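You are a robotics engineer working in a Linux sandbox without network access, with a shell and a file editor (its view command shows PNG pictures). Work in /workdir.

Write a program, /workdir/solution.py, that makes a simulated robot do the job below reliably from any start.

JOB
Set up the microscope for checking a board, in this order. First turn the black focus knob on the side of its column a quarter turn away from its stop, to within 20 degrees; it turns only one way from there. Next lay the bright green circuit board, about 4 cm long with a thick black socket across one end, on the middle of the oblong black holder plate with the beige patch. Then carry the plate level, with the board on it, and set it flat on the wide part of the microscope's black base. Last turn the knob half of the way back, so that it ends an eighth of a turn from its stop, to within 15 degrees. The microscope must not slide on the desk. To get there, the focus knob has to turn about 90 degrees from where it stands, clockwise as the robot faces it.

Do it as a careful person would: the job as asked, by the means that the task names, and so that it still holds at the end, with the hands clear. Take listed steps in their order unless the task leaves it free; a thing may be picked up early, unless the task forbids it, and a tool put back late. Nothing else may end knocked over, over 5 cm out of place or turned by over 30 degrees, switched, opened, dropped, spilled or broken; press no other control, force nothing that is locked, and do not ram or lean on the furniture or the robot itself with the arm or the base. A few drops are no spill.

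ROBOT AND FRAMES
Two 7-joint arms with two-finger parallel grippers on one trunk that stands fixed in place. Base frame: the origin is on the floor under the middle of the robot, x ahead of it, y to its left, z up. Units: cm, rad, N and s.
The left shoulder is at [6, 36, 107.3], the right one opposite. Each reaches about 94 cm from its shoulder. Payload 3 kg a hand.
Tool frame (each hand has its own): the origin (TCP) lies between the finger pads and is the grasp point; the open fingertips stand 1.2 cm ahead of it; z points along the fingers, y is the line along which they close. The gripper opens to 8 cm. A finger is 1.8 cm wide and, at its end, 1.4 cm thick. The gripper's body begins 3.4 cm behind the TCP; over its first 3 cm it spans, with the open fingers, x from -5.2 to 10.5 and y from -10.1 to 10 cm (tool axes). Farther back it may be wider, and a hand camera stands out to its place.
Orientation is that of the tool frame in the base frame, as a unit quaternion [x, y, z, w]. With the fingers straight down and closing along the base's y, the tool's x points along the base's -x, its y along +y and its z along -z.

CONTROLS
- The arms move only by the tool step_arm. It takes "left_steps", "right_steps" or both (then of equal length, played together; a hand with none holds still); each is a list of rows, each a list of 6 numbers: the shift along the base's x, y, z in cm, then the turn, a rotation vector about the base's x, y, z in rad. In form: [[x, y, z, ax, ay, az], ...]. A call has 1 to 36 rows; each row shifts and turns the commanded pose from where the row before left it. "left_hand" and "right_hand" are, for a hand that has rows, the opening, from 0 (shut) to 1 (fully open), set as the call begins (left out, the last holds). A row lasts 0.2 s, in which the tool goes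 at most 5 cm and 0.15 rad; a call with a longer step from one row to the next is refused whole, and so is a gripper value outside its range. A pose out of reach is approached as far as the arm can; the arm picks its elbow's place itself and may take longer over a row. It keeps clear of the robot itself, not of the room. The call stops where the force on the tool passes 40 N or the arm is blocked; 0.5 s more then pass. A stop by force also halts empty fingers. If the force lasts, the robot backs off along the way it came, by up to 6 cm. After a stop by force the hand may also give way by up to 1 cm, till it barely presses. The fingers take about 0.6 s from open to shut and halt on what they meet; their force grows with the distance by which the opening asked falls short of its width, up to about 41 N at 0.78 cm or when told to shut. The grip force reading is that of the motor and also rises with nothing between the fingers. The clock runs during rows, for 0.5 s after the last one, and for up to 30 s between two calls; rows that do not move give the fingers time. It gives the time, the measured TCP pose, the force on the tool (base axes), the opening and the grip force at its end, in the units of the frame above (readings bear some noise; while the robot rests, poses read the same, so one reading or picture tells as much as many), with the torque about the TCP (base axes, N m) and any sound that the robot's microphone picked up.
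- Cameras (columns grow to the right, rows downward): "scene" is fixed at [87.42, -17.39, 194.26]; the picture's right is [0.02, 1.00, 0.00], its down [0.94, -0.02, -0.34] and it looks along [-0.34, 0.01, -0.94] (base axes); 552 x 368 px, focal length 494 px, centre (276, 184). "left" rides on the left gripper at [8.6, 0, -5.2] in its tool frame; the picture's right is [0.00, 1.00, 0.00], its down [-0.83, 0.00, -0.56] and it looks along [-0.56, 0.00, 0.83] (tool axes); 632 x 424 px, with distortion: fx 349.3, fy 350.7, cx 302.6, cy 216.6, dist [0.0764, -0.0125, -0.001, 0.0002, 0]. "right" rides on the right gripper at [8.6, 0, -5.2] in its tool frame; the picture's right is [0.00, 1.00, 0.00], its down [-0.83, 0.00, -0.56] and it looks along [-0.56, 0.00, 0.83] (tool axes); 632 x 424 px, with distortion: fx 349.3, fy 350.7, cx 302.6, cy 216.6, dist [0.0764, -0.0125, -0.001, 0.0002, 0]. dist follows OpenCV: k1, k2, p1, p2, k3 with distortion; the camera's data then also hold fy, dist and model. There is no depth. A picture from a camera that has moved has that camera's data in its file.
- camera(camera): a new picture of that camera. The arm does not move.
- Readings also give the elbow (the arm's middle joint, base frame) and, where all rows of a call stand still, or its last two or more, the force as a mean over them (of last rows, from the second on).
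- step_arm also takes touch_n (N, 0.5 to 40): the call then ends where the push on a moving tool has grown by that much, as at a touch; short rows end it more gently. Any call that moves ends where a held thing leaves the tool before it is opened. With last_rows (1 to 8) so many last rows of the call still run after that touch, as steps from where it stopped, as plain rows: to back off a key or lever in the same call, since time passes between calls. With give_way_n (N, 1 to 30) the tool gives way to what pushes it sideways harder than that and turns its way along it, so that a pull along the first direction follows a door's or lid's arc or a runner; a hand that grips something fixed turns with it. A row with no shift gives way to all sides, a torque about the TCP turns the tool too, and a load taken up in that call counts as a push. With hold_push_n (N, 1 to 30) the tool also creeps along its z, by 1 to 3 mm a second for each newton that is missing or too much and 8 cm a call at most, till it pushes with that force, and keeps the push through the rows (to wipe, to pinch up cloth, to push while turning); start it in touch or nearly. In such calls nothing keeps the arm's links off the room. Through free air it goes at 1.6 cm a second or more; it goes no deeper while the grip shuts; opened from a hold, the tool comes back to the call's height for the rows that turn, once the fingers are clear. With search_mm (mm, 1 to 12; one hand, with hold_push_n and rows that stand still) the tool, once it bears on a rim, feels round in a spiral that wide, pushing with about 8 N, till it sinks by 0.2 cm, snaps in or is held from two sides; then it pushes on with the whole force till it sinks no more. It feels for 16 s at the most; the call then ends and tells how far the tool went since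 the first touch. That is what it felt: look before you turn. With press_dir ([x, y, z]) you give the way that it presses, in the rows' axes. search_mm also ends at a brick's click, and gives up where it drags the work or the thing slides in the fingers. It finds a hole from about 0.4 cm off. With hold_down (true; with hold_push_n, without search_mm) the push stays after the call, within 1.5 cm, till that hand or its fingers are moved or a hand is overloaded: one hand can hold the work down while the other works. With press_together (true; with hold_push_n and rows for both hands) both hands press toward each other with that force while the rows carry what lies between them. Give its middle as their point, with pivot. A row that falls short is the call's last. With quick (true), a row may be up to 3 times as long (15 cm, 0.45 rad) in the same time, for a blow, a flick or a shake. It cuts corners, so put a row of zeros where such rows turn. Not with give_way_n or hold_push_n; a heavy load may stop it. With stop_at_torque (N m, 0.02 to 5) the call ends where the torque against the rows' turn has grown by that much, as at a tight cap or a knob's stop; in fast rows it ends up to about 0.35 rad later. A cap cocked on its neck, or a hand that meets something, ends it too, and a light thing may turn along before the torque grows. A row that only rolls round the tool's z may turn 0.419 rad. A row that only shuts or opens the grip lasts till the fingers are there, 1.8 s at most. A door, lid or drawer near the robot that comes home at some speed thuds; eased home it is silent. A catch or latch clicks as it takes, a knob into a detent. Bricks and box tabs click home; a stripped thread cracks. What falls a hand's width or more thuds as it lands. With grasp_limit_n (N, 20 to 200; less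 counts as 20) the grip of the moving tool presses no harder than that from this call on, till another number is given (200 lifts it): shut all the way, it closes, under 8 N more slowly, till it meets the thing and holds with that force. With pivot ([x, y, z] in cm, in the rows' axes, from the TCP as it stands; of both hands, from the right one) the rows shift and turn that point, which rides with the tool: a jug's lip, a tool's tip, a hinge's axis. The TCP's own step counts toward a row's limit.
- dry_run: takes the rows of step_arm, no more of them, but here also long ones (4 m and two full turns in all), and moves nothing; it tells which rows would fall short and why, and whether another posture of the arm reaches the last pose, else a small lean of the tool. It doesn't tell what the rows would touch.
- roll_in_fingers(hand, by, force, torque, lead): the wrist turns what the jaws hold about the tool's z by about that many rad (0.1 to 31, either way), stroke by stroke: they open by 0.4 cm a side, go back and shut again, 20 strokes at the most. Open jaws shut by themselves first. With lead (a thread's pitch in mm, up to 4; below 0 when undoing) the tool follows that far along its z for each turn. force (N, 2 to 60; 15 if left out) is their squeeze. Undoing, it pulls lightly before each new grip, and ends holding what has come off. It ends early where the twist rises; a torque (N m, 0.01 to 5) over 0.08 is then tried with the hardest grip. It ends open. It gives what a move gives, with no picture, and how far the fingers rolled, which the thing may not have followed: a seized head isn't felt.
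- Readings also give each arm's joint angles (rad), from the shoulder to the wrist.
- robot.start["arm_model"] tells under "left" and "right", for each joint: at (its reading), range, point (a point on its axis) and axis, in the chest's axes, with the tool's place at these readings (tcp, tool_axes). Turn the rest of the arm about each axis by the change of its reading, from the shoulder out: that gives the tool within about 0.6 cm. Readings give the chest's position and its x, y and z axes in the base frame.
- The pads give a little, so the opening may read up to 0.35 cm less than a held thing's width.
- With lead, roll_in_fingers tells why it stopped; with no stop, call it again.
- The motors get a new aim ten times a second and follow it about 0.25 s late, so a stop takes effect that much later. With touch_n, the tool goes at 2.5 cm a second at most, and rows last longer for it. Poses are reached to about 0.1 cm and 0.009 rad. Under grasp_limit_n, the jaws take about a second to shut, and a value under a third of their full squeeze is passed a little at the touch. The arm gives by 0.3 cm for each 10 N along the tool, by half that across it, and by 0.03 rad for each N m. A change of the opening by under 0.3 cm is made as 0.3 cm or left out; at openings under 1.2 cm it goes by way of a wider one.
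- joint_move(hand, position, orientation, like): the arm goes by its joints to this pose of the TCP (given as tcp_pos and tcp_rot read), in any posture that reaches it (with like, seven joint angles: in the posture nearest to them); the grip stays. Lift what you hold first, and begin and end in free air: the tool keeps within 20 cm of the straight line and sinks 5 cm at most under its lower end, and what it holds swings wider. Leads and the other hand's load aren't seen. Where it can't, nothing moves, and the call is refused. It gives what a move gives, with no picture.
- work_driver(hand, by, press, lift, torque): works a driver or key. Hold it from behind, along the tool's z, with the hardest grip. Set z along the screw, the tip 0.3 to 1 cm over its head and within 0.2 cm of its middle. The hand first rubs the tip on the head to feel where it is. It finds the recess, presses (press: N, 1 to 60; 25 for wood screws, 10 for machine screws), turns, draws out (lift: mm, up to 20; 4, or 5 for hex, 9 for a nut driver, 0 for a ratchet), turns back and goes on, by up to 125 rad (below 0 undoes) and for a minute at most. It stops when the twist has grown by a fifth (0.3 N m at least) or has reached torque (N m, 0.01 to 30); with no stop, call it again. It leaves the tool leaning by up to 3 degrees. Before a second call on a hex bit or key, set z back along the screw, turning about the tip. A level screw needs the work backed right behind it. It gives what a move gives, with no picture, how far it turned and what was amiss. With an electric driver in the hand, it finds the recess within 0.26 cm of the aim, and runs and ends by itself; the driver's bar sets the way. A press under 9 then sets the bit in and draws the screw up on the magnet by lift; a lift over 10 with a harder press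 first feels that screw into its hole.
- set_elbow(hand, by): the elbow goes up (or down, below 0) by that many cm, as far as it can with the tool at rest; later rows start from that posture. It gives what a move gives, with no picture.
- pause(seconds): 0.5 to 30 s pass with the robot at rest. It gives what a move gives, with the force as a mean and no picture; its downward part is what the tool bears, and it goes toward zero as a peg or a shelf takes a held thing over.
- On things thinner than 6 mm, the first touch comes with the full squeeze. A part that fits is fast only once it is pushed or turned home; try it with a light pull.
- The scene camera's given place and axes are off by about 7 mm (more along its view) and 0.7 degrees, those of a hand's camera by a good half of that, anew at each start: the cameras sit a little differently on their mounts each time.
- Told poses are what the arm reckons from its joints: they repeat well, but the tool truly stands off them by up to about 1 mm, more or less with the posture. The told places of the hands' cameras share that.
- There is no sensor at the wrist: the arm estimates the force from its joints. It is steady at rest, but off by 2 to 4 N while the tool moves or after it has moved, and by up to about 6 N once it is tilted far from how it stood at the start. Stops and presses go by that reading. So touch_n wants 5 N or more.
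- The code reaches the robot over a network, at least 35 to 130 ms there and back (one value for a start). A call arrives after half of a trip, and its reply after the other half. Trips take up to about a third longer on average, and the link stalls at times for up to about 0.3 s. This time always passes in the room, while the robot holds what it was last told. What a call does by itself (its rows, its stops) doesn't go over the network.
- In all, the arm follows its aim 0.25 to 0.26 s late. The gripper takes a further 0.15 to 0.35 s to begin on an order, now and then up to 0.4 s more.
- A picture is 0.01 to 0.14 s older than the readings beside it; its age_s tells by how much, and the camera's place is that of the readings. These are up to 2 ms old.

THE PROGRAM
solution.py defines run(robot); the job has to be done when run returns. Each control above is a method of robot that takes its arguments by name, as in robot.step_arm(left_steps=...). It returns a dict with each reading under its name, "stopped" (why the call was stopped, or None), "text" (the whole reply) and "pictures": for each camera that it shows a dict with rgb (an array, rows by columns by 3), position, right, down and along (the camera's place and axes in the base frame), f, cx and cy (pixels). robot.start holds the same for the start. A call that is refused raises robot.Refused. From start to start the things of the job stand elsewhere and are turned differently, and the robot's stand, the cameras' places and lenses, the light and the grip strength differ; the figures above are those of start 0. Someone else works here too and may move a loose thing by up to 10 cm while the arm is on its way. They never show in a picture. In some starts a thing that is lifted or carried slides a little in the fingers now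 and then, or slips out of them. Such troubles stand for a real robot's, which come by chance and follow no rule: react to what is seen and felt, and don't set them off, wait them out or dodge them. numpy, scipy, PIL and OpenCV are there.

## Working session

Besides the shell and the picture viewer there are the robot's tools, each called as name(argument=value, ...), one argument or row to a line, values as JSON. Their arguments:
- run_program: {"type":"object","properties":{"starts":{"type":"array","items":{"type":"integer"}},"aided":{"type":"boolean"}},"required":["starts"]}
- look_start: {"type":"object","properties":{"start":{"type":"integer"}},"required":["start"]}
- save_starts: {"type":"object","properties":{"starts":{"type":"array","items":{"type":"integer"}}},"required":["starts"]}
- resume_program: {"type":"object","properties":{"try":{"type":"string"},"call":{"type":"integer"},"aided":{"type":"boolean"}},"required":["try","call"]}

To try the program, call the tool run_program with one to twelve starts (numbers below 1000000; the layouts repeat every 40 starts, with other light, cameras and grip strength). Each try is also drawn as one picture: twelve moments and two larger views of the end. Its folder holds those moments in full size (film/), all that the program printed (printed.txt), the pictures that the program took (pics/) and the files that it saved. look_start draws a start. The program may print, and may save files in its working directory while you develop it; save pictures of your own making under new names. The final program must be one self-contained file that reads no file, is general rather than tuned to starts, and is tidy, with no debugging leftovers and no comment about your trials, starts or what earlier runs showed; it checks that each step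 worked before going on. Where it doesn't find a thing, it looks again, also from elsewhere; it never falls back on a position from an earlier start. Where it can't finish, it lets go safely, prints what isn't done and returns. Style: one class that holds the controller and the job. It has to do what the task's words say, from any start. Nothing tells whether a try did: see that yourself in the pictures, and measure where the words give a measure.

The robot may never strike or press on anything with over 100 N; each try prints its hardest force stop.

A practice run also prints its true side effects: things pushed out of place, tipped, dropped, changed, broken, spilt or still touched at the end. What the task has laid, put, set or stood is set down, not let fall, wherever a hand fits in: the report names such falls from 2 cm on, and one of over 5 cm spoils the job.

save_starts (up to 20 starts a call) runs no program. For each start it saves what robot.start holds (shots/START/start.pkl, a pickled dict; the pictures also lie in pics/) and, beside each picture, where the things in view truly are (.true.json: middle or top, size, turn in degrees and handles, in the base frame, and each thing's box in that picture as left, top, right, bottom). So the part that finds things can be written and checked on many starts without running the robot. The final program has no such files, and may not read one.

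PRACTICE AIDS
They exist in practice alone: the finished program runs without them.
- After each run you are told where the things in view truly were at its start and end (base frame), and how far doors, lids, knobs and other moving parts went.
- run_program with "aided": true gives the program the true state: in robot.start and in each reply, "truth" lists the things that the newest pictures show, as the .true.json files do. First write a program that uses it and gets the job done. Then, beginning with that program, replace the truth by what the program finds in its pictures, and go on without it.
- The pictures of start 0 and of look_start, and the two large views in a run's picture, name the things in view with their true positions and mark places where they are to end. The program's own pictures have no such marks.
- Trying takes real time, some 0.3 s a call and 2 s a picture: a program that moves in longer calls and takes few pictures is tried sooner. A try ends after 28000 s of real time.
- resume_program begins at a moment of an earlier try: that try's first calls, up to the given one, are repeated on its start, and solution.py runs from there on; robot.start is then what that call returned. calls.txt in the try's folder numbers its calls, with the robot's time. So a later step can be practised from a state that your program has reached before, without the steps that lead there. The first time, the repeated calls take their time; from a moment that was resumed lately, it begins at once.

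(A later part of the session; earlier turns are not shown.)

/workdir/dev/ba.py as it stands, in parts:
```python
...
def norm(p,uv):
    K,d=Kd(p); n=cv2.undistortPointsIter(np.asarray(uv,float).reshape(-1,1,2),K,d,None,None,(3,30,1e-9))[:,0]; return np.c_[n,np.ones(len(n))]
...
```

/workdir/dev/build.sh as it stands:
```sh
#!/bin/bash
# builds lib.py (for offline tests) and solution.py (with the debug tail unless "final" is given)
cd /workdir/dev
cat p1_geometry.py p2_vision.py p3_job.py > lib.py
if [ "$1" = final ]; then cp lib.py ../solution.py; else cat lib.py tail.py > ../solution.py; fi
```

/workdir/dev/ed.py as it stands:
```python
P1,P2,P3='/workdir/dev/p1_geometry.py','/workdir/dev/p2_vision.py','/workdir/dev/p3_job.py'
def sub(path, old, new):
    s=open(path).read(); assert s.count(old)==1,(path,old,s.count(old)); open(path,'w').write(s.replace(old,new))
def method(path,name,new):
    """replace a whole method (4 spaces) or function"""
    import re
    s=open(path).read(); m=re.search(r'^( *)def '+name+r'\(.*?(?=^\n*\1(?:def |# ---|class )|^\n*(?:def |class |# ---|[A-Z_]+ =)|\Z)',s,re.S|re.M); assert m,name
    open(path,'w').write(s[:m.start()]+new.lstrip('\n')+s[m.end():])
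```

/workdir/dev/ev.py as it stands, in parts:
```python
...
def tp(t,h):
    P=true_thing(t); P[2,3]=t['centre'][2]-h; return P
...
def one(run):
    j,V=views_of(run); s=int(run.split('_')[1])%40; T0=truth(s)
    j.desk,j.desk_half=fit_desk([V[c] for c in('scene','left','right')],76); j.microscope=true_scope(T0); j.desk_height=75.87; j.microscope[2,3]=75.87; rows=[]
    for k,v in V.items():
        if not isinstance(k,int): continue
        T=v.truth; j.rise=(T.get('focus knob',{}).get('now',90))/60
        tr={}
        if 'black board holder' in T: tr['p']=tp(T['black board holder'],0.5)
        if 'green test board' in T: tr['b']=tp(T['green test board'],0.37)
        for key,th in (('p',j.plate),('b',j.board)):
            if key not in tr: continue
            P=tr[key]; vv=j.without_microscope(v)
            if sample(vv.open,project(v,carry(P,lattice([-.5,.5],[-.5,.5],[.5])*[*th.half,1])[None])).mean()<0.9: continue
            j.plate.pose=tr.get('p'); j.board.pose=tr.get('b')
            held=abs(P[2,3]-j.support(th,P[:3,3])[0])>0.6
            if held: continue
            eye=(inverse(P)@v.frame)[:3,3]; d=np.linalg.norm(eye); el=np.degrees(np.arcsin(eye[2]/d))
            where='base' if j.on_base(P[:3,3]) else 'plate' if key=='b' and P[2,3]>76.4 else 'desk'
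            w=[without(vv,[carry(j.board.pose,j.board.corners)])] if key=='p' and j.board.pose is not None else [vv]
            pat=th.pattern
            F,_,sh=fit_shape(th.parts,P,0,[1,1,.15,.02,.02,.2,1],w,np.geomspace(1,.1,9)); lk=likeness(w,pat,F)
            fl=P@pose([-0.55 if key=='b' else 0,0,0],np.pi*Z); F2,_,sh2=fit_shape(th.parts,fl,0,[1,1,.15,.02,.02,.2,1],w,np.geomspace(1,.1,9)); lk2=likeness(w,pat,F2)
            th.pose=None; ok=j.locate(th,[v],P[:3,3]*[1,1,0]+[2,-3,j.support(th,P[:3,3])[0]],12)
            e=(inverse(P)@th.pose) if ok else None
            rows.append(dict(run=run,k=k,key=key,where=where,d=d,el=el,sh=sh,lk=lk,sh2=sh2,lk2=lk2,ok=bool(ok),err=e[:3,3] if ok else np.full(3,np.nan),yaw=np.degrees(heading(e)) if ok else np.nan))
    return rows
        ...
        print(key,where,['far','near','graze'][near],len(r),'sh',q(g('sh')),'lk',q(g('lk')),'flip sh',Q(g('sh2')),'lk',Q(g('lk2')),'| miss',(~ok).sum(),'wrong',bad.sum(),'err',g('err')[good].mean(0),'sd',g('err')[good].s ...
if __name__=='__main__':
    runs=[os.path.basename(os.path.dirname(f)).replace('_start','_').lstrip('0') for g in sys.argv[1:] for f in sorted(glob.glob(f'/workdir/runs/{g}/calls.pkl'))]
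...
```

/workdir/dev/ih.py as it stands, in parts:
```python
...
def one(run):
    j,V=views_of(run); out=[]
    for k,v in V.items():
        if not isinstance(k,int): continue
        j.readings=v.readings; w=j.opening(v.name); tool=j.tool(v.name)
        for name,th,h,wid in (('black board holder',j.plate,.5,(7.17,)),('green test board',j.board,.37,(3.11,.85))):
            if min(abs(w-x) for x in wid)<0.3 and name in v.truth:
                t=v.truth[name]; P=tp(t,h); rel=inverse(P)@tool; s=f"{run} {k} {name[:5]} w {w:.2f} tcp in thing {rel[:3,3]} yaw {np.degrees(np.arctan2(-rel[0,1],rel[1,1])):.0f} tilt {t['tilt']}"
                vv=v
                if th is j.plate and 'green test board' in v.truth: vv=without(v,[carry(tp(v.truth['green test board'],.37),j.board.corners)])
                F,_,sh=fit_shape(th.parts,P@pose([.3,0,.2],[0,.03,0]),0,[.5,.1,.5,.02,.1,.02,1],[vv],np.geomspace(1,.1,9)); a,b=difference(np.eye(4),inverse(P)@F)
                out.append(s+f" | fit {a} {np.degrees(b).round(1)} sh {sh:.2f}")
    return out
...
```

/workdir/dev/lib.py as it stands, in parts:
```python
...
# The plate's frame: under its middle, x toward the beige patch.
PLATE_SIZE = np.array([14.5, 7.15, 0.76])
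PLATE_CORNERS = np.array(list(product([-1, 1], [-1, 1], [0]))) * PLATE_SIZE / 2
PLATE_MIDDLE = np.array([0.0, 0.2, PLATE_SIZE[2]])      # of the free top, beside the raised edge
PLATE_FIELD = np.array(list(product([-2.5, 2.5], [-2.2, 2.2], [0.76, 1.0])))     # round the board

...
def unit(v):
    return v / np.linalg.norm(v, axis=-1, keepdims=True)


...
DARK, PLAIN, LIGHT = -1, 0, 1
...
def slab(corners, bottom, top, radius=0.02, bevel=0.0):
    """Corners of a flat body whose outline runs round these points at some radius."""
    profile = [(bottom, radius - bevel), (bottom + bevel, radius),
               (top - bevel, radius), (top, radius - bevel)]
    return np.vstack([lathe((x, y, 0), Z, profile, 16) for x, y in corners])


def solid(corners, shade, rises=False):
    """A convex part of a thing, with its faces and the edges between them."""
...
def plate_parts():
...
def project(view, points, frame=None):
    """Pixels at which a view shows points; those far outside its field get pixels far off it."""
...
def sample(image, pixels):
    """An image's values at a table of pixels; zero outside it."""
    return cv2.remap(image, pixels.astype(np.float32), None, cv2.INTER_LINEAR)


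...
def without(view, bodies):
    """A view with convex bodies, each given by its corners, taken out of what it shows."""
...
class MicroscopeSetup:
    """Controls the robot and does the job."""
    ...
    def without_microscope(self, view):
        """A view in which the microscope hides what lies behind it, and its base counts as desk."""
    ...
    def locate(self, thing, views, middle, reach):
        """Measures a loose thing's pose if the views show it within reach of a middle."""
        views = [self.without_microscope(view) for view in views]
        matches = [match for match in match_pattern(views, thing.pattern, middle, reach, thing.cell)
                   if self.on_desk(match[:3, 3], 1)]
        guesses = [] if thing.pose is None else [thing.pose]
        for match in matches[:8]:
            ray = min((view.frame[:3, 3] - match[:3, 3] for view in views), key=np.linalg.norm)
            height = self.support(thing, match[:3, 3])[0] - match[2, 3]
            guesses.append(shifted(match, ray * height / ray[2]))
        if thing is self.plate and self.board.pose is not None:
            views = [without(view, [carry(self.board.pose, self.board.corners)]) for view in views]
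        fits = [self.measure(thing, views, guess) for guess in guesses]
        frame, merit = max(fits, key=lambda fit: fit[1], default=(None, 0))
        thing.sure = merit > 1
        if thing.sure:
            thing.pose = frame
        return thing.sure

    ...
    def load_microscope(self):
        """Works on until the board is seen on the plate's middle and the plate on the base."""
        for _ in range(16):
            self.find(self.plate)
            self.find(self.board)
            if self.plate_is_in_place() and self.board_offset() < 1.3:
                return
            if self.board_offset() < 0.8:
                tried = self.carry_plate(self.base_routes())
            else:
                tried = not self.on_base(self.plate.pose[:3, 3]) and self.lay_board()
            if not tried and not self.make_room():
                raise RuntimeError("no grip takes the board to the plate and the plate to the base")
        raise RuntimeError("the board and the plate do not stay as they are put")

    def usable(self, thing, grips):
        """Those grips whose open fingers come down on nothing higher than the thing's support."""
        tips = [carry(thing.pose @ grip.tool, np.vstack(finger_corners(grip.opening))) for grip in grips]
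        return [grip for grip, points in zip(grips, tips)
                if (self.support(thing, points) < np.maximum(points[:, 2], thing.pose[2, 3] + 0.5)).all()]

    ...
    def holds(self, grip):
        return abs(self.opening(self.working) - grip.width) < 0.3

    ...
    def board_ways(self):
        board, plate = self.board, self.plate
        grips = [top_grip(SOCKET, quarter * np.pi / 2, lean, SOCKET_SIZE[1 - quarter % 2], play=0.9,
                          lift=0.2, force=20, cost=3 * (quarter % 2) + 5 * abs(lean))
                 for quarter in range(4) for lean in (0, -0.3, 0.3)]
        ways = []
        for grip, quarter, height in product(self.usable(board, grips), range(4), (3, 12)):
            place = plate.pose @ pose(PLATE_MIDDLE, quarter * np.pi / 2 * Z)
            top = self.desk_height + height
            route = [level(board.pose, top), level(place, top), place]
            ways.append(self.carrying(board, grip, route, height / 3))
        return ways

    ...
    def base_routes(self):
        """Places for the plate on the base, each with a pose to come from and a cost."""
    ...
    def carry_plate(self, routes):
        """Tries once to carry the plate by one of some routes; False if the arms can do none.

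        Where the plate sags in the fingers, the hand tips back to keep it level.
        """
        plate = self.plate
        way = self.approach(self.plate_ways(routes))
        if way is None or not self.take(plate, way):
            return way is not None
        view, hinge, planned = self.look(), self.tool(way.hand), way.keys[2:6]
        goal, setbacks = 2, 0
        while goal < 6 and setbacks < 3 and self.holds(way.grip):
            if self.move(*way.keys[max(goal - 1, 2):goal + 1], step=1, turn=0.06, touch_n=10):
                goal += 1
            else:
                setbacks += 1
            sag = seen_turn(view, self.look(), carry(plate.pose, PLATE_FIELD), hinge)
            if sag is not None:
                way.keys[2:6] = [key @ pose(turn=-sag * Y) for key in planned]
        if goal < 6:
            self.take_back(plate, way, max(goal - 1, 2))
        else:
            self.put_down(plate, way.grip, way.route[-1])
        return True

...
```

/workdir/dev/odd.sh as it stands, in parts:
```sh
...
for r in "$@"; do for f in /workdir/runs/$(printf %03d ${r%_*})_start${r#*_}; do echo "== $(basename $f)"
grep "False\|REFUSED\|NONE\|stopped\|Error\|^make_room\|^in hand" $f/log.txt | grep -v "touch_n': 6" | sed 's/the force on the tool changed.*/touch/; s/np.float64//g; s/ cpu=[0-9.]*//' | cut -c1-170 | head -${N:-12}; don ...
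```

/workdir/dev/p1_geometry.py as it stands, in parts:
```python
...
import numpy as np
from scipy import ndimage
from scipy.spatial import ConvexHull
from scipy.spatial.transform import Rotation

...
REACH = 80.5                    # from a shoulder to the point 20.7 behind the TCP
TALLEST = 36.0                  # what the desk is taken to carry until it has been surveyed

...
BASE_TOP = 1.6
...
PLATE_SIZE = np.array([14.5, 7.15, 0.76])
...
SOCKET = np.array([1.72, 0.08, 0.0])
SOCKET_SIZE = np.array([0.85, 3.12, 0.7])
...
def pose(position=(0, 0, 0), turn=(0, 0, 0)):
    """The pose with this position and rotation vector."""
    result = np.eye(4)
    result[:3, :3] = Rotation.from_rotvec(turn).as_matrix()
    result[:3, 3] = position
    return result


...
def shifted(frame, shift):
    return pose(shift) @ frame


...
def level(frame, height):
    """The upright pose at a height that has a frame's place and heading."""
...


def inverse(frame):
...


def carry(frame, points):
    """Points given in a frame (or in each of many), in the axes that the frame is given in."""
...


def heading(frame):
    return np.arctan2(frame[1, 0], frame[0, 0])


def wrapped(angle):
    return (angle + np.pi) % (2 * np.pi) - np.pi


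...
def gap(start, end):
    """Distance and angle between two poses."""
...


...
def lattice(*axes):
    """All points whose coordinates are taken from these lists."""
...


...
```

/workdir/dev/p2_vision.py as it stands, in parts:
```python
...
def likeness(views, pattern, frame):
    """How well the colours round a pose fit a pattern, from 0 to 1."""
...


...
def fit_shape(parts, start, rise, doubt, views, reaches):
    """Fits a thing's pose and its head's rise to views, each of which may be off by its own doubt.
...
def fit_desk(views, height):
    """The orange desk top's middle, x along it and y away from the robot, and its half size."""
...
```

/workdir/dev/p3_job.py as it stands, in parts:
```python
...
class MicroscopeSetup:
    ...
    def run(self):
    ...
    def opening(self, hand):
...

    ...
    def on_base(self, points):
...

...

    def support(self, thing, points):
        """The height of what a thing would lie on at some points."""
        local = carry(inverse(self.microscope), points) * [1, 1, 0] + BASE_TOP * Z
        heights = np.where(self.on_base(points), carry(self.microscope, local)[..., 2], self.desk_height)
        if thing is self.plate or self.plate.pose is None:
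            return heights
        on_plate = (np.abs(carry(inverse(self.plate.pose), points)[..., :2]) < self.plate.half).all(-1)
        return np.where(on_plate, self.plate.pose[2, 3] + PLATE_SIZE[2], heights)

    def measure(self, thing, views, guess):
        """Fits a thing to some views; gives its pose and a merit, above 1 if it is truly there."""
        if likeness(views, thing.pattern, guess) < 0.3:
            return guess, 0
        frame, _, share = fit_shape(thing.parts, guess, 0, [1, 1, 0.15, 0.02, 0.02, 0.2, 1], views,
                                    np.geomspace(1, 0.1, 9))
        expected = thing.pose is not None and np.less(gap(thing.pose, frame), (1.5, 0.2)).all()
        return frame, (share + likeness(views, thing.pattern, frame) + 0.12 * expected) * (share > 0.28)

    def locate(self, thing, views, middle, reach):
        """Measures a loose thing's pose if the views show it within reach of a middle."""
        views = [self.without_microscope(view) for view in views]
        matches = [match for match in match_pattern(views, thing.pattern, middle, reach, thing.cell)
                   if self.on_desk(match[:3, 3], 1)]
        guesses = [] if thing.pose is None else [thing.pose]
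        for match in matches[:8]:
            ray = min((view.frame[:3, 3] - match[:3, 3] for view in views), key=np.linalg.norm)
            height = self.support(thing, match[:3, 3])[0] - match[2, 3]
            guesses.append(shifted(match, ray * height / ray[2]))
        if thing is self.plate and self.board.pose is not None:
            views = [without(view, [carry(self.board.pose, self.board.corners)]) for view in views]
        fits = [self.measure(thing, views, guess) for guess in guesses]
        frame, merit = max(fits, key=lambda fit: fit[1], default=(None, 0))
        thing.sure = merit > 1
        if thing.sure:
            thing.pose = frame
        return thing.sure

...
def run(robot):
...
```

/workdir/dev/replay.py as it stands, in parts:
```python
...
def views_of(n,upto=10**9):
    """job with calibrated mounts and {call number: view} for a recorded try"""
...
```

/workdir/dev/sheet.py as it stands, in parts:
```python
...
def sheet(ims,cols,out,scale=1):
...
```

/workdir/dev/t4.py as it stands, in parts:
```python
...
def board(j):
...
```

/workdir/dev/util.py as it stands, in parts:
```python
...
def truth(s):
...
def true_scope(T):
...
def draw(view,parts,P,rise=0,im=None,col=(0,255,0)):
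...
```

```bash
cd /workdir/dev && python3 - <<'EOF'
from ed import *
sub(P1,"from scipy import ndimage\n","from scipy import ndimage\nfrom scipy.optimize import linprog\n")
sub(P1,'''def wrapped(angle):''','''def tilt(frame):
    return np.hypot(frame[2, 0], frame[2, 1])


def wrapped(angle):''')
sub(P1,'''def heading(frame):''','''def height_on(frame, top, points):
    """The heights at some points of the plane that lies at z = top in a frame."""
    return carry(frame, carry(inverse(frame), points) * [1, 1, 0] + top * Z)[..., 2]


def heading(frame):''')
method(P3,'support','''
    def support(self, thing, points):
        """The height of what a thing would lie on at some points."""
        plate = self.plate
        heights = np.where(self.on_base(points), height_on(self.microscope, BASE_TOP, points),
                           self.desk_height)
        if thing is plate or plate.pose is None:
            return heights
        on_plate = (np.abs(carry(inverse(plate.pose), points)[..., :2]) < plate.half).all(-1)
        return np.where(on_plate, height_on(plate.pose, PLATE_SIZE[2], points), heights)

    def leaning(self, thing, frame):
        """The pose that a thing would have at a place if it leant on what is higher there."""
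        under = lattice(*[np.linspace(-1, 1, 11)] * 2, [0]) * [*thing.half, 0]
        heights = self.support(thing, carry(frame, under))
        low = under[heights < heights.min() + 0.5].mean(0)
        dx, dy, height = linprog(low + Z, -under - Z, -heights, bounds=(None, None)).x
        return level(frame, height) @ pose(turn=np.arctan([dy, -dx, 0]))
''')
method(P3,'measure','''
    def measure(self, thing, views, guess):
        """Fits a thing to some views; gives its pose and a merit, above 1 if it is truly there.

        The board's pose is given level, with its socket's lower end in the true place.
        """
        if likeness(views, thing.pattern, guess) < 0.3:
            return guess, 0
        unsure = np.array([1, 1, 0.15, 0.02, 0.02, 0.2, 1])
        unsure[2:5] *= 3 if tilt(guess) > LEANING else 1
        frame, _, share = fit_shape(thing.parts, guess, 0, unsure, views, np.geomspace(1, 0.1, 9))
        merit = share + likeness(views, thing.pattern, frame)
        if thing is self.board:
            ends = carry(frame, SOCKET + np.outer([-0.5, 0.5], SOCKET_SIZE[1] * Y))
            frame = level(frame @ pose(SOCKET), ends[:, 2].min()) @ pose(-SOCKET)
        expected = thing.pose is not None and np.less(gap(thing.pose, frame), (1.5, 0.2)).all()
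        return frame, (merit + 0.12 * expected) * (share > 0.28)
''')
sub(P3,'''            height = self.support(thing, match[:3, 3])[0] - match[2, 3]
            guesses.append(shifted(match, ray * height / ray[2]))
''','''            flat = shifted(match, ray / ray[2] * (self.support(thing, match[:3, 3])[0] - match[2, 3]))
            guesses.append(flat)
            leaning = self.leaning(thing, flat)
            if LEANING < tilt(leaning) < 0.45:
                aside = ray / ray[2] * (leaning[2, 3] - flat[2, 3]) * [1, 1, 0]
                guesses.append(shifted(leaning, aside))
''')
sub(P1,'''TALLEST = 36.0 ''','''LEANING = 0.08                  # a thing tilted by more than this leans on something
TALLEST = 36.0 ''')
EOF
./build.sh; cat > t13.py <<'EOF'
from ev import *
# leaning things: fitted against true poses
def one(run):
    j,V=views_of(run); s=int(run.split('_')[1])%40; T0=truth(s); out=[]
    j.desk,j.desk_half=fit_desk([V[c] for c in('scene','left','right')],76); j.microscope=true_scope(T0); j.desk_height=75.87; j.microscope[2,3]=75.87; j.rise=1.5
    for k,v in V.items():
        if not isinstance(k,int): continue
        T=v.truth; j.readings=v.readings
        if 'black board holder' not in T or 'green test board' not in T or abs(j.opening(v.name)-7.17)<.3: continue
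        p,b=T['black board holder'],T['green test board']
        if max(p['tilt'],b['tilt'])<4 or b['centre'][2]>78.9: continue
        j.plate.pose=j.board.pose=None; line=f"{run} {k}"
        for th,t,h in ((j.plate,p,.5),(j.board,b,.37)):
            log=[]; old=j.measure
            def m(th_,views,g):
                import lib
                F=[]; f0=lib.fit_shape
                def f(*a): r=f0(*a); F.append(r[0]); return r
                lib.fit_shape=f; r=old(th_,views,g); lib.fit_shape=f0
                if F: log.append((round(r[1],2),round(np.degrees(tilt(g))),round(np.degrees(tilt(F[0]))),(carry(F[0],np.array([0,0,h]))[0]-t['centre']).round(1).tolist(),round(np.degrees(heading(F[0]))-t['yaw'])))
                return r
            j.measure=m; ok=j.locate(th,[v],np.array([*t['centre'][:2],75.87])+[1,-1,0],10); j.measure=old
            if t['tilt']>3: line+=f" | {th.name[:5]} tilt {t['tilt']} {ok} {sorted(log)[::-1][:2]}"
        out.append(line.replace('np.float64',''))
    return out
if __name__=='__main__':
    with mp.Pool(2) as p: print('\n'.join(sum(p.map(one,sys.argv[1:],1),[])))
EOF
OMP_NUM_THREADS=1 timeout 550 python3 t13.py 12_{10,12,18,20}
```

```text
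12_10 65 | circu tilt 6 True [((1.33), 0, 0, [-0.1, 0.1, -0.2], -1), ((1.01), 19, 20, [1.2, 0.9, -0.3], 178)]
12_10 70 | circu tilt 6 True [((1.25), 0, 1, [-0.1, 0.0, -0.1], -1), ((0.8), 0, 0, [-5.6, 1.1, -0.2], -1)]
12_10 73 | circu tilt 6 True [((1.27), 0, 3, [-0.1, 0.0, -0.2], -1), ((0.78), 0, 2, [0.7, 0.4, -0.3], 185)]
12_12 66 | circu tilt 16 True [((1.45), 12, 14, [-0.0, 0.1, -0.1], 1), ((1.15), 0, 0, [0.1, -0.1, -0.6], 2)]
12_12 71 | circu tilt 16 True [((1.41), 13, 15, [0.0, 0.1, -0.1], 1), ((1.09), 20, 18, [0.6, -0.6, -0.1], -85)]
12_12 74 | circu tilt 16 False [((0.99), 0, 2, [0.2, -0.1, -0.4], -2), ((0.97), 0, 0, [0.9, -1.2, -0.6], -92)]
12_12 80 | circu tilt 16 True [((1.57), 14, 14, [-0.2, 0.1, -0.1], 2), ((1.37), 0, 0, [0.0, 0.1, -0.6], 3)]
12_12 86 | circu tilt 16 True [((1.44), 13, 15, [0.0, 0.1, -0.1], 1), ((1.11), 0, 0, [0.2, -0.2, -0.6], 4)]
12_12 89 | circu tilt 16 False [((0.98), 0, 1, [0.6, -1.4, -0.7], -88), ((0.76), 0, 0, [6.2, -1.8, -0.7], -19)]
12_12 95 | circu tilt 16 True [((1.56), 14, 14, [-0.2, 0.1, -0.1], 2), ((1.38), 0, 0, [0.1, 0.1, -0.6], 2)]
12_12 102 | circu tilt 16 True [((1.36), 12, 14, [0.0, 0.1, -0.1], 1), ((1.05), 15, 13, [0.6, -0.6, -0.1], -89)]
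12_12 105 | circu tilt 16 False [((1.0), 0, 0, [0.9, -1.2, -0.6], -93), ((0.88), 0, 1, [0.8, -1.3, -0.7], -270)]
12_12 116 | circu tilt 16 True [((1.55), 12, 12, [-0.3, 0.0, -0.1], 2), ((1.38), 0, 0, [-0.0, 0.0, -0.6], 4)]
12_12 123 | circu tilt 16 True [((1.18), 0, 1, [-0.0, 0.2, -0.8], 3), ((1.0), 0, 0, [0.0, -1.1, -0.7], -139)]
12_12 126 | circu tilt 16 True [((1.41), 17, 16, [-0.1, -0.0, -0.1], 0), ((1.03), 0, 2, [-0.1, 0.4, -0.8], 3)]
12_12 134 | circu tilt 16 True [((1.58), 15, 15, [-0.2, 0.0, -0.1], 2), ((1.35), 0, 0, [0.1, 0.0, -0.6], 3)]
12_12 141 | circu tilt 16 True [((1.42), 13, 15, [-0.0, 0.1, -0.1], 1), ((1.06), 0, 0, [0.7, -0.9, -0.7], -90)]
12_12 144 | circu tilt 16 True [((1.02), 0, 2, [0.2, -0.1, -0.3], -3), ((0.99), 0, 0, [0.8, -1.3, -0.7], -94)]
12_12 155 | circu tilt 16 True [((1.57), 14, 13, [-0.2, 0.1, -0.1], 2), ((1.37), 0, 0, [0.0, 0.2, -0.6], 3)]
12_12 162 | circu tilt 16 True [((1.52), 13, 13, [-0.0, -0.1, -0.2], 1), ((1.42), 0, 0, [0.0, -0.1, -0.5], 4)]
12_12 165 | circu tilt 16 True [((1.4), 18, 18, [-0.0, -0.0, -0.2], 0), ((1.24), 0, 0, [0.1, 0.1, -0.7], 5)]
12_12 176 | circu tilt 15 True [((1.58), 14, 14, [-0.2, 0.1, -0.1], 2), ((1.33), 0, 0, [0.0, 0.1, -0.6], 3)]
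12_12 183 | circu tilt 15 True [((1.42), 12, 15, [-0.0, 0.1, -0.1], 1), ((1.11), 15, 13, [0.6, -0.6, -0.2], -89)]
12_12 186 | circu tilt 15 True [((1.06), 0, 1, [0.1, -0.0, -0.3], 1), ((0.99), 0, 1, [0.7, -1.1, -0.6], -92)]
12_12 197 | circu tilt 16 True [((1.56), 14, 14, [-0.2, 0.1, -0.1], 1), ((1.33), 0, 0, [0.0, 0.1, -0.6], 2)]
12_12 202 | circu tilt 16 True [((1.39), 16, 14, [-0.0, -0.0, -0.1], 2), ((1.19), 0, 0, [0.1, -0.1, -0.6], 6)]
12_12 205 | circu tilt 16 True [((1.11), 0, 1, [0.0, -0.1, -0.2], 5), ((0.96), 0, 1, [0.5, -1.5, -0.8], -157)]
12_12 212 | circu tilt 14 False [((0.9), 0, 2, [1.7, 0.2, -1.7], -269), ((0.0), 22, 31, [3.7, 0.7, -2.4], -293)]
12_18 110 | holde tilt 13 True [((1.02), 13, 13, [0.2, 0.5, 0.0], 0), ((0.93), 0, 3, [8.3, -13.3, -0.8], 101)] | circu tilt 13 True [((1.08), 12, 14, [-0.1, -0.2, -0.1], 1), ((0.9), 0, 0, [-0.2, -0.5, -0.1], -24)]
12_18 115 | holde tilt 13 True [((1.51), 13, 14, [0.1, 0.4, 0.1], 0), ((1.15), 0, 1, [-0.5, -0.6, -0.6], 0)] | circu tilt 13 True [((1.38), 13, 14, [-0.0, -0.0, -0.0], 0), ((1.2), 0, 0, [-0.0, -0.2, 0.1], -2)]
12_18 122 | holde tilt 13 True [((1.55), 14, 11, [-0.1, 0.2, 0.1], 1), ((1.31), 0, 6, [-0.2, 0.2, -0.1], 1)] | circu tilt 13 True [((1.27), 11, 13, [-0.0, 0.1, -0.1], 1), ((1.02), 0, 0, [0.4, -0.2, 0.4], -89)]
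12_18 125 | holde tilt 13 True [((1.3), 13, 12, [-0.2, 0.2, 0.2], 1), ((1.02), 0, 3, [-0.2, 0.2, -0.4], 2)] | circu tilt 13 True [((1.01), 11, 15, [0.9, -1.0, 0.4], -180), ((0.81), 11, 13, [-0.5, -3.0, 0.5], -178)]
12_20 80 | circu tilt 17 True [((1.48), 16, 17, [0.1, 0.1, -0.1], 1), ((1.32), 0, 0, [0.1, 0.1, -0.5], 3)]
12_20 89 | circu tilt 17 True [((1.09), 0, 0, [-0.9, -1.1, -0.6], -24), ((1.08), 12, 8, [0.1, -0.5, 0.1], -17)]
12_20 92 | circu tilt 17 True [((1.01), 0, 0, [-2.0, -1.9, -0.6], -25), ((0.93), 16, 18, [0.0, -0.2, -0.2], 9)]
```

```bash
cd /workdir/dev && python3 - <<'EOF'
from ed import *
method(P3,'leaning','''
    def leaning(self, thing, frame):
        """The pose in which a thing would lean at a place, in a list; empty where it cannot lean."""
        under = lattice(*[np.linspace(-1, 1, 11)] * 2, [0]) * [*thing.half, 0]
        heights = self.support(thing, carry(frame, under))
        low = under[heights < heights.min() + 0.5].mean(0)
        dx, dy, height = linprog(low + Z, -under - Z, -heights, bounds=(None, None)).x
        leant = level(frame, height) @ pose(turn=np.arctan([dy, -dx, 0]))
        return [leant] if LEANING < tilt(leant) < 0.45 else []
''')
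sub(P3,'''            flat = shifted(match, ray / ray[2] * (self.support(thing, match[:3, 3])[0] - match[2, 3]))
            guesses.append(flat)
            leaning = self.leaning(thing, flat)
            if LEANING < tilt(leaning) < 0.45:
                aside = ray / ray[2] * (leaning[2, 3] - flat[2, 3]) * [1, 1, 0]
                guesses.append(shifted(leaning, aside))
''','''            ray /= ray[2]
            flat = shifted(match, ray * (self.support(thing, match[:3, 3])[0] - match[2, 3]))
            guesses += [flat] + [shifted(leant, (ray - Z) * (leant[2, 3] - flat[2, 3]))
                                 for leant in self.leaning(thing, flat)]
''')
sub(P3,"guesses = [] if thing.pose is None else [thing.pose]","guesses = [] if thing.pose is None else [thing.pose, *self.leaning(thing, thing.pose)]")
sub(P3,'''        return abs(self.opening(self.working) - grip.width) < 0.3''','''        return -0.3 < self.opening(self.working) - grip.width < 0.6''')
sub(P3,"for _ in range(16):","for _ in range(24):")
sub(P3,'''        for grip, quarter, height in product(self.usable(board, grips), range(4), (3, 12)):
            place = plate.pose @ pose(PLATE_MIDDLE, quarter * np.pi / 2 * Z)
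            top = self.desk_height + height
''','''        for grip, quarter, height in product(self.usable(board, grips), range(4), (1.6, 11)):
            place = plate.pose @ pose(PLATE_MIDDLE, quarter * np.pi / 2 * Z)
            top = max(board.pose[2, 3], place[2, 3]) + height
''')
sub(P3,'''            if sag is not None:
                way.keys[2:6] = [key @ pose(turn=-sag * Y) for key in planned]
''','''            tip_back = pose(turn=-(EDGE_ON if sag is None else sag) * Y)
            way.keys[2:6] = [key @ tip_back for key in planned]
''')
sub(P1,'''TALLEST = 36.0 ''','''EDGE_ON = 0.2                   # the sag at which the hand's camera loses a held plate's top
TALLEST = 36.0 ''')
EOF
./build.sh; cat > t14.py <<'EOF'
from ev import *
import lib
def parts(L,W,H,r=0.6,b=0.12):
    old=lib.PLATE_SIZE.copy(); P=plate_parts()
    body = lattice([-1, 1], [-1, 1]) * [L / 2 - r, W / 2 - r]
    return [solid(slab(body, 0, H, r, b), DARK)]+[solid(p.corners+(H-old[2])*Z,p.shade) for p in P[1:]]
VAR=eval(sys.argv[1]); PARTS=[parts(*v) for v in VAR]
def one(run):
    j,V=views_of(run); s=int(run.split('_')[1])%40; T0=truth(s); out=[]
    j.microscope=true_scope(T0); j.desk_height=75.87; j.microscope[2,3]=75.87; j.rise=1.5
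    for k,v in V.items():
        if not isinstance(k,int): continue
        T=v.truth; t=T.get('black board holder')
        if not t or t['tilt']>0 or t['centre'][2]>78.3: continue
        P=tp(t,.5); eye=(inverse(P)@v.frame)[:3,3]; d=np.linalg.norm(eye); el=np.degrees(np.arcsin(eye[2]/d))
        w=j.without_microscope(v)
        if d>33 or sample(w.open,project(v,carry(P,lattice([-5,5],[-2.5,2.5],[.5])[None]))).mean()<.9: continue
        if 'green test board' in T: w=without(w,[carry(tp(T['green test board'],.37),j.board.corners)])
        row=[]
        for pt in PARTS:
            F,_,sh=fit_shape(pt,P,0,[1,1,.15,.02,.02,.2,1],[w],np.geomspace(1,.1,9)); e=(inverse(P)@F)[:3,3]; h=unit(eye*[1,1,0])
            row.append([e@h,e@np.cross(Z,h),e[2],sh,e[0],e[1]])
        out.append((d,el,eye[0]/np.hypot(*eye[:2]),row))
    return out
if __name__=='__main__':
    with mp.Pool(2) as p: R=sum(p.map(one,sys.argv[2:],1),[])
    for name,sel in (('graze+',lambda r:r[1]<28 and r[2]>.8),('graze-',lambda r:r[1]<28 and r[2]<-.8),('mid+',lambda r:28<=r[1]<48 and r[2]>.8),('mid-',lambda r:28<=r[1]<48 and r[2]<-.8),('other',lambda r:r[1]>=48 or abs(r[2])<=.8)):
        A=np.array([r[3] for r in R if sel(r)])
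        if len(A):
            for v,m,s in zip(VAR,A.mean(0),A.std(0)): print(name,len(A),v,'toward,side,z,share,x,y',m,'sd',s[:3])
EOF
OMP_NUM_THREADS=1 timeout 570 python3 t14.py "[(14.5,7.15,.76),(14.5,7.3,.76),(14.7,7.3,.76),(14.7,7.3,.85)]" 12_{36,1,2,3,6,8,10,16} 11_{0,7,9,15}
```

```text
graze+ 14 (14.5, 7.15, 0.76) toward,side,z,share,x,y [ 0.55 -0.05  0.01  0.64  0.55 -0.05] sd [0.16 0.1  0.05]
graze+ 14 (14.5, 7.3, 0.76) toward,side,z,share,x,y [ 0.38 -0.07 -0.04  0.64  0.38 -0.06] sd [0.23 0.09 0.06]
graze+ 14 (14.7, 7.3, 0.76) toward,side,z,share,x,y [ 0.31 -0.07 -0.04  0.63  0.31 -0.07] sd [0.18 0.09 0.06]
graze+ 14 (14.7, 7.3, 0.85) toward,side,z,share,x,y [ 0.06 -0.06 -0.12  0.67  0.07 -0.06] sd [0.14 0.09 0.06]
graze- 13 (14.5, 7.15, 0.76) toward,side,z,share,x,y [ 0.55  0.1   0.02  0.71 -0.55 -0.11] sd [0.24 0.04 0.02]
graze- 13 (14.5, 7.3, 0.76) toward,side,z,share,x,y [ 0.38  0.1  -0.04  0.69 -0.37 -0.1 ] sd [0.29 0.05 0.03]
graze- 13 (14.7, 7.3, 0.76) toward,side,z,share,x,y [ 0.27  0.1  -0.05  0.7  -0.27 -0.1 ] sd [0.25 0.04 0.03]
graze- 13 (14.7, 7.3, 0.85) toward,side,z,share,x,y [ 0.05  0.09 -0.12  0.72 -0.05 -0.09] sd [0.23 0.05 0.04]
mid+ 15 (14.5, 7.15, 0.76) toward,side,z,share,x,y [ 0.06  0.02 -0.01  0.61  0.06  0.02] sd [0.18 0.06 0.03]
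mid+ 15 (14.5, 7.3, 0.76) toward,side,z,share,x,y [-0.14  0.02 -0.09  0.6  -0.14  0.01] sd [0.1  0.07 0.05]
mid+ 15 (14.7, 7.3, 0.76) toward,side,z,share,x,y [-0.12  0.02 -0.1   0.61 -0.11  0.01] sd [0.1  0.06 0.05]
mid+ 15 (14.7, 7.3, 0.85) toward,side,z,share,x,y [-0.09  0.03 -0.14  0.62 -0.09  0.03] sd [0.08 0.07 0.07]
mid- 17 (14.5, 7.15, 0.76) toward,side,z,share,x,y [ 0.22  0.05  0.02  0.69 -0.22 -0.05] sd [0.16 0.07 0.03]
mid- 17 (14.5, 7.3, 0.76) toward,side,z,share,x,y [ 0.06  0.05 -0.06  0.66 -0.06 -0.05] sd [0.1  0.07 0.07]
mid- 17 (14.7, 7.3, 0.76) toward,side,z,share,x,y [ 0.    0.05 -0.07  0.65 -0.   -0.05] sd [0.1  0.07 0.08]
mid- 17 (14.7, 7.3, 0.85) toward,side,z,share,x,y [-0.02  0.05 -0.13  0.65  0.02 -0.05] sd [0.13 0.07 0.09]
other 34 (14.5, 7.15, 0.76) toward,side,z,share,x,y [0.15 0.   0.15 0.74 0.02 0.01] sd [0.11 0.05 0.1 ]
other 34 (14.5, 7.3, 0.76) toward,side,z,share,x,y [ 0.06  0.02  0.04  0.71 -0.   -0.  ] sd [0.1  0.05 0.12]
other 34 (14.7, 7.3, 0.76) toward,side,z,share,x,y [ 0.03  0.   -0.01  0.76  0.04 -0.01] sd [0.08 0.05 0.08]
other 34 (14.7, 7.3, 0.85) toward,side,z,share,x,y [ 0.03  0.   -0.08  0.72  0.03 -0.01] sd [0.08 0.05 0.09]
```

```bash
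cd /workdir/dev && python3 - <<'EOF'
from ed import *
sub(P1,"PLATE_SIZE = np.array([14.5, 7.15, 0.76])","PLATE_SIZE = np.array([14.7, 7.28, 0.83])")
sub(P1,"[0.76, 1.0]","[0.83, 1.05]")
EOF
./build.sh; OMP_NUM_THREADS=1 timeout 300 python3 t13.py 12_{12,18,20} | cut -c1-150 | awk 'NR%2==0' ; python3 - <<'EOF'
import sys; sys.path.insert(0,'/workdir/dev')
from lib import *
j=SimpleNamespace(microscope=np.eye(4)); R=MicroscopeSetup.base_routes(j); print(len(R)//5,[(r[0][:2,3].round(1).tolist(),round(np.degrees(heading(r[0])))) for r in R[::5]])
EOF
cat t4.py
```

```text
12_12 71 | circu tilt 16 True [((1.43), 14, 16, [-0.0, 0.1, -0.1], 1), ((1.05), 0, 0, [0.8, -0.9, -0.7], -94)]
12_12 80 | circu tilt 16 True [((1.55), 16, 15, [-0.2, 0.1, -0.1], 2), ((1.37), 0, 0, [0.0, 0.1, -0.6], 3)]
12_12 89 | circu tilt 16 False [((0.98), 0, 1, [0.6, -1.4, -0.7], -88), ((0.76), 0, 0, [6.2, -1.8, -0.7], -19)]
12_12 102 | circu tilt 16 True [((1.38), 13, 14, [0.0, 0.1, -0.1], 1), ((1.06), 19, 18, [0.5, -0.5, 0.1], -87)]
12_12 116 | circu tilt 16 True [((1.57), 14, 13, [-0.3, 0.0, -0.0], 3), ((1.38), 0, 0, [-0.0, 0.0, -0.6], 4)]
12_12 126 | circu tilt 16 True [((1.38), 15, 16, [-0.1, -0.0, -0.1], 1), ((1.03), 0, 2, [-0.1, 0.4, -0.8], 3)]
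12_12 141 | circu tilt 16 True [((1.43), 14, 16, [-0.0, 0.1, -0.1], 1), ((1.06), 0, 0, [0.7, -0.9, -0.7], -90)]
12_12 155 | circu tilt 16 True [((1.57), 15, 14, [-0.2, 0.1, -0.1], 2), ((1.37), 0, 0, [0.0, 0.2, -0.6], 3)]
12_12 165 | circu tilt 16 True [((1.39), 14, 16, [0.0, -0.0, -0.2], 1), ((1.24), 0, 0, [0.1, 0.1, -0.7], 5)]
12_12 183 | circu tilt 15 True [((1.43), 13, 15, [-0.0, 0.1, -0.1], 1), ((1.06), 20, 19, [0.5, -0.5, 0.1], -87)]
12_12 197 | circu tilt 16 True [((1.56), 14, 14, [-0.2, 0.1, -0.1], 1), ((1.33), 0, 0, [0.0, 0.1, -0.6], 2)]
12_12 205 | circu tilt 16 True [((1.11), 0, 1, [0.0, -0.1, -0.2], 5), ((0.96), 0, 1, [0.5, -1.5, -0.8], -157)]
12_18 110 | holde tilt 13 True [((1.08), 12, 13, [-0.0, 0.2, -0.1], 0), ((0.98), 0, 6, [4.5, -5.4, 0.5], 280)] | circu tilt 13 True [((1.08), 12, 14, 
12_18 122 | holde tilt 13 True [((1.42), 14, 10, [-0.1, 0.1, -0.0], 0), ((1.33), 0, 5, [-0.1, 0.1, -0.2], 0)] | circu tilt 13 True [((1.27), 10, 12, [
12_20 80 | circu tilt 17 True [((1.48), 16, 17, [0.1, 0.1, -0.1], 1), ((1.32), 0, 0, [0.1, 0.1, -0.5], 3)]
12_20 92 | circu tilt 17 True [((1.01), 0, 0, [-2.0, -1.9, -0.6], -25), ((0.95), 16, 18, [0.0, -0.2, -0.2], 9)]
16 [([10.0, -0.8], -90), ([9.6, -0.8], -104), ([9.6, -0.8], -76), ([10.0, -1.5], -90), ([9.6, -1.5], -104), ([9.6, -1.5], -76), ([10.0, -2.1], -90), ([9.6, -2.1], -76), ([10.0, 0.8], 90), ([9.6, 0.8], 76), ([9.6, 0.8], 104), ([10.0, 1.5], 90), ([9.6, 1.5], 76), ([9.6, 1.5], 104), ([10.0, 2.1], 90), ([9.6, 2.1], 76)]
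from util import *
import lib
pts,D=pickle.load(open('world.pkl','rb'))
class Job(MicroscopeSetup):
    def assume(self,q): self.readings[self.working+'_joint angles']=q; self.segs+=1; return True
    segs=0
def world(s):
    d=load(s); T=truth(s); j=Job(SimpleNamespace(start=d)); j.readings=dict(d); j.desk,j.desk_half=D[s]; j.suppose_walls()
    for h in HANDS: j.choose_rest(h)
    j.microscope=true_scope(T); j.walls=[w for w in j.walls if w@j.microscope[:,3]<j.desk_half[0]]
    j.plate.pose=true_thing(T['black board holder']); j.board.pose=true_thing(T['green test board'])
    table=ground(np.r_[j.desk[:2,3],76],80,1.); j.map_corner=table[0,0]; loc=carry(inverse(j.desk),table)
    j.bare=j.on_desk(table,0)&(loc[...,1]<-3)&(outside_base(carry(inverse(j.microscope),table))>1)
    P=carry(j.desk@pose([j.desk_half[0],-j.desk_half[1],0]),pts); local=carry(inverse(j.microscope),P); P=P[(to_microscope(local,0)>3.5)&(outside_base(local)>1.5)]
    j.clutter=clutter_distances(P-j.map_corner,j.bare&False); return j
def go(j,w):
    path=between(np.array([w.keys]),3,.15)[0][0]; q=w.posture[None]; Q=[]
    for P in path: q=solve(j.arms[w.hand],P[None],q,6)[0]; Q.append(q[0])
    Q=np.array(Q); a=j.arms[w.hand]; j.readings[w.hand+'_joint angles']=w.posture if hasattr(w,'degrees') else Q[-1]
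    return f"{w.hand[0]} c{w.cost:.1f} h{j.hand_clearance(w.hand,path)[0].min():.1f} l{j.link_clearance(w.hand,*forward(a,Q)[1:]).min():.0f} m{np.minimum(Q-a.low,a.high-Q).min():.2f}"
def knob(j,deg):
    w=j.approach(j.knob_ways(deg))
    return f"K/{deg/w.degrees:.0f} {go(j,w)} lean{np.degrees(np.arcsin(w.grip[1,0])):.0f}" if w else 'K NONE'
def plate(j):
    w=j.approach(j.plate_ways(j.base_routes()))
    if not w: return None
    e=(inverse(j.microscope)@w.route[2])[:2,3]; p=(inverse(j.microscope)@w.route[-1])[1,3]
    return 'P '+go(j,w)+f' t{np.degrees(np.arccos(-w.grip.tool[2,2])):.0f} e{e[0]:.0f},{e[1]:.0f} s{p:.1f}'
def board(j):
    w=j.approach(j.board_ways())
    if w: j.board.pose=w.route[-1]; return 'B '+go(j,w)+f' g{w.grip.cost:.1f}'
def stage(j):
    def cp(routes):
        w=j.approach(j.plate_ways(routes))
        if w: go(j,w); j.expect(j.plate,level(w.route[-1],76))
        return w is not None
    j.carry_plate=cp; a=j.plate.pose; r=j.make_room(); return f"STAGE {r} {gap(a,j.plate.pose)[0]:.0f}cm {np.degrees(gap(a,j.plate.pose)[1]):.0f}deg"
if __name__=='__main__':
  if len(sys.argv)>2: lib.PLATE_SPOT=float(sys.argv[2])
  for s in eval(sys.argv[1]):
    t=time.time(); o=[]
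    try:
        j=world(s); o.append(knob(j,90)); j.rise=1.5
        for f in (board,plate):
            r=f(j)
            if not r: o.append(stage(j)); r=f(j)
            o.append(r or 'NONE')
        o.append(knob(j,-45))
    except RuntimeError as e: o.append(str(e))
    print(s,' | '.join(o),f'{time.time()-t:.0f}s',flush=True)
```

```bash
cd /workdir/dev && OMP_NUM_THREADS=1 timeout 570 python3 ev.py '012_start[1-368]' '012_start36' '012_start16' '011_start[0479]' '011_start36'
```

```text
p desk far 56 sh 0.76/0.80/0.83 lk 0.71/0.77/0.85 flip sh 0.49/0.51 lk 0.36/0.41 | miss 0 wrong 0 err [-0.    0.06 -0.13] sd [0.23 0.17 0.01] yaw 0.3 []
p desk near 81 sh 0.45/0.60/0.77 lk 0.54/0.70/0.83 flip sh 0.49/0.55 lk 0.36/0.54 | miss 0 wrong 0 err [-0.01 -0.01 -0.11] sd [0.08 0.08 0.08] yaw 0.4 []
p desk graze 21 sh 0.47/0.61/0.70 lk 0.37/0.46/0.60 flip sh 0.51/0.63 lk 0.32/0.51 | miss 3 wrong 0 err [-0.08 -0.1  -0.13] sd [0.19 0.11 0.04] yaw 1.0 [('12_1', 110), ('12_2', 105), ('12_6', 143)]
p base far 6 sh 0.52/0.52/0.53 lk 0.72/0.72/0.75 flip sh 0.20/0.26 lk 0.32/0.40 | miss 2 wrong 0 err [ 0.2  -0.01 -0.09] sd [0.1  0.11 0.01] yaw 0.2 [('11_9', 116), ('11_9', 124)]
p base near 11 sh 0.32/0.38/0.40 lk 0.74/0.77/0.83 flip sh 0.11/0.23 lk 0.41/0.51 | miss 3 wrong 0 err [-0.08 -0.01 -0.13] sd [0.18 0.11 0.06] yaw 0.5 [('12_6', 162), ('12_36', 123), ('11_4', 106)]
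b desk far 41 sh 0.43/0.58/0.65 lk 0.60/0.69/0.76 flip sh 0.34/0.44 lk 0.47/0.53 | miss 0 wrong 0 err [-0.08 -0.05 -0.06] sd [0.22 0.19 0.  ] yaw 0.7 []
b desk near 29 sh 0.51/0.61/0.69 lk 0.71/0.72/0.74 flip sh 0.33/0.42 lk 0.45/0.49 | miss 0 wrong 0 err [-0.08 -0.06 -0.11] sd [0.1  0.09 0.02] yaw 0.6 []
b plate near 78 sh 0.45/0.51/0.60 lk 0.66/0.68/0.72 flip sh 0.33/0.46 lk 0.57/0.70 | miss 0 wrong 0 err [ 0.01 -0.02 -0.05] sd [0.1  0.1  0.05] yaw 0.8 []
b plate graze 40 sh 0.23/0.38/0.55 lk 0.17/0.28/0.51 flip sh 0.41/0.61 lk 0.36/0.60 | miss 15 wrong 7 err [-0.1   0.08 -0.08] sd [0.14 0.37 0.07] yaw 2.5 [('12_1', 110), ('12_1', 113), ('12_1', 116)]
b base far 6 sh 0.54/0.54/0.56 lk 0.73/0.73/0.78 flip sh 0.42/0.44 lk 0.56/0.58 | miss 0 wrong 0 err [-0.11  0.   -0.01] sd [0.16 0.2  0.01] yaw 1.7 []
b base near 11 sh 0.42/0.43/0.52 lk 0.64/0.68/0.73 flip sh 0.29/0.36 lk 0.58/0.61 | miss 0 wrong 0 err [-0.05 -0.02 -0.03] sd [0.08 0.18 0.03] yaw 0.6 []
b base graze 15 sh 0.15/0.28/0.50 lk 0.25/0.29/0.46 flip sh 0.40/0.56 lk 0.32/0.45 | miss 8 wrong 2 err [-0.24  0.17 -0.08] sd [0.13 0.19 0.06] yaw 3.2 [('12_1', 119), ('12_1', 122), ('12_2', 114)]
```

```bash
cd /workdir/dev && cat > t15.py <<'EOF'
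from ev import *
ims=[]
for run,k in (('12_6',162),('12_36',123),('11_4',106),('11_9',116)):
    j,V=views_of(run,k+1); s=int(run.split('_')[1])%40
    j.desk,j.desk_half=fit_desk([V[c] for c in('scene','left','right')],76); j.microscope=true_scope(truth(s)); j.desk_height=j.microscope[2,3]=75.87; j.rise=1.5
    v=V[k]; T=v.truth; P=tp(T['black board holder'],.6); j.board.pose=tp(T['green test board'],.37)
    old=j.measure
    def m(th,views,g):
        F,me=old(th,views,g); a=inverse(P)@g; b=inverse(P)@F
        if me>.7: print('  ',a[:3,3],'%.0f t%.0f'%(np.degrees(heading(a)),np.degrees(tilt(g))),'->',b[:3,3],'%.0f'%np.degrees(heading(b)),'merit %.2f like %.2f'%(me,likeness(views,th.pattern,F)))
        return F,me
    j.measure=m; print(run,k); j.locate(j.plate,[v],P[:3,3]+[2,-3,0],12)
    j.plate.pose=P; print(' with prior',j.locate(j.plate,[v],P[:3,3],8))
    ims.append(draw(v,j.plate.parts,j.plate.pose))
sheet(ims,2,'/workdir/pics/v.png')
EOF
OMP_NUM_THREADS=1 timeout 300 python3 t15.py
```

```text
12_6 162
   [ 5.57  0.5  -0.03] 135 t0 -> [ 5.64 -0.   -0.04] 127 merit 0.84 like 0.53
   [0. 0. 0.] 0 t0 -> [-0.01 -0.02 -0.01] 0 merit 1.24 like 0.74
   [ 5.57  0.5  -0.03] 135 t0 -> [ 5.64 -0.   -0.04] 127 merit 0.84 like 0.53
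 with prior True
12_36 123
   [0. 0. 0.] 0 t0 -> [-0.16 -0.04  0.01] -0 merit 1.36 like 0.81
   [ 0.54 -0.1  -0.03] 3 t0 -> [-0.11 -0.04 -0.02] -0 merit 1.36 like 0.81
 with prior True
11_4 106
   [0. 0. 0.] 0 t0 -> [-0.04 -0.09  0.  ] 0 merit 1.27 like 0.76
 with prior True
11_9 116
   [0. 0. 0.] 0 t0 -> [0.04 0.13 0.01] -0 merit 1.41 like 0.76
 with prior True
```

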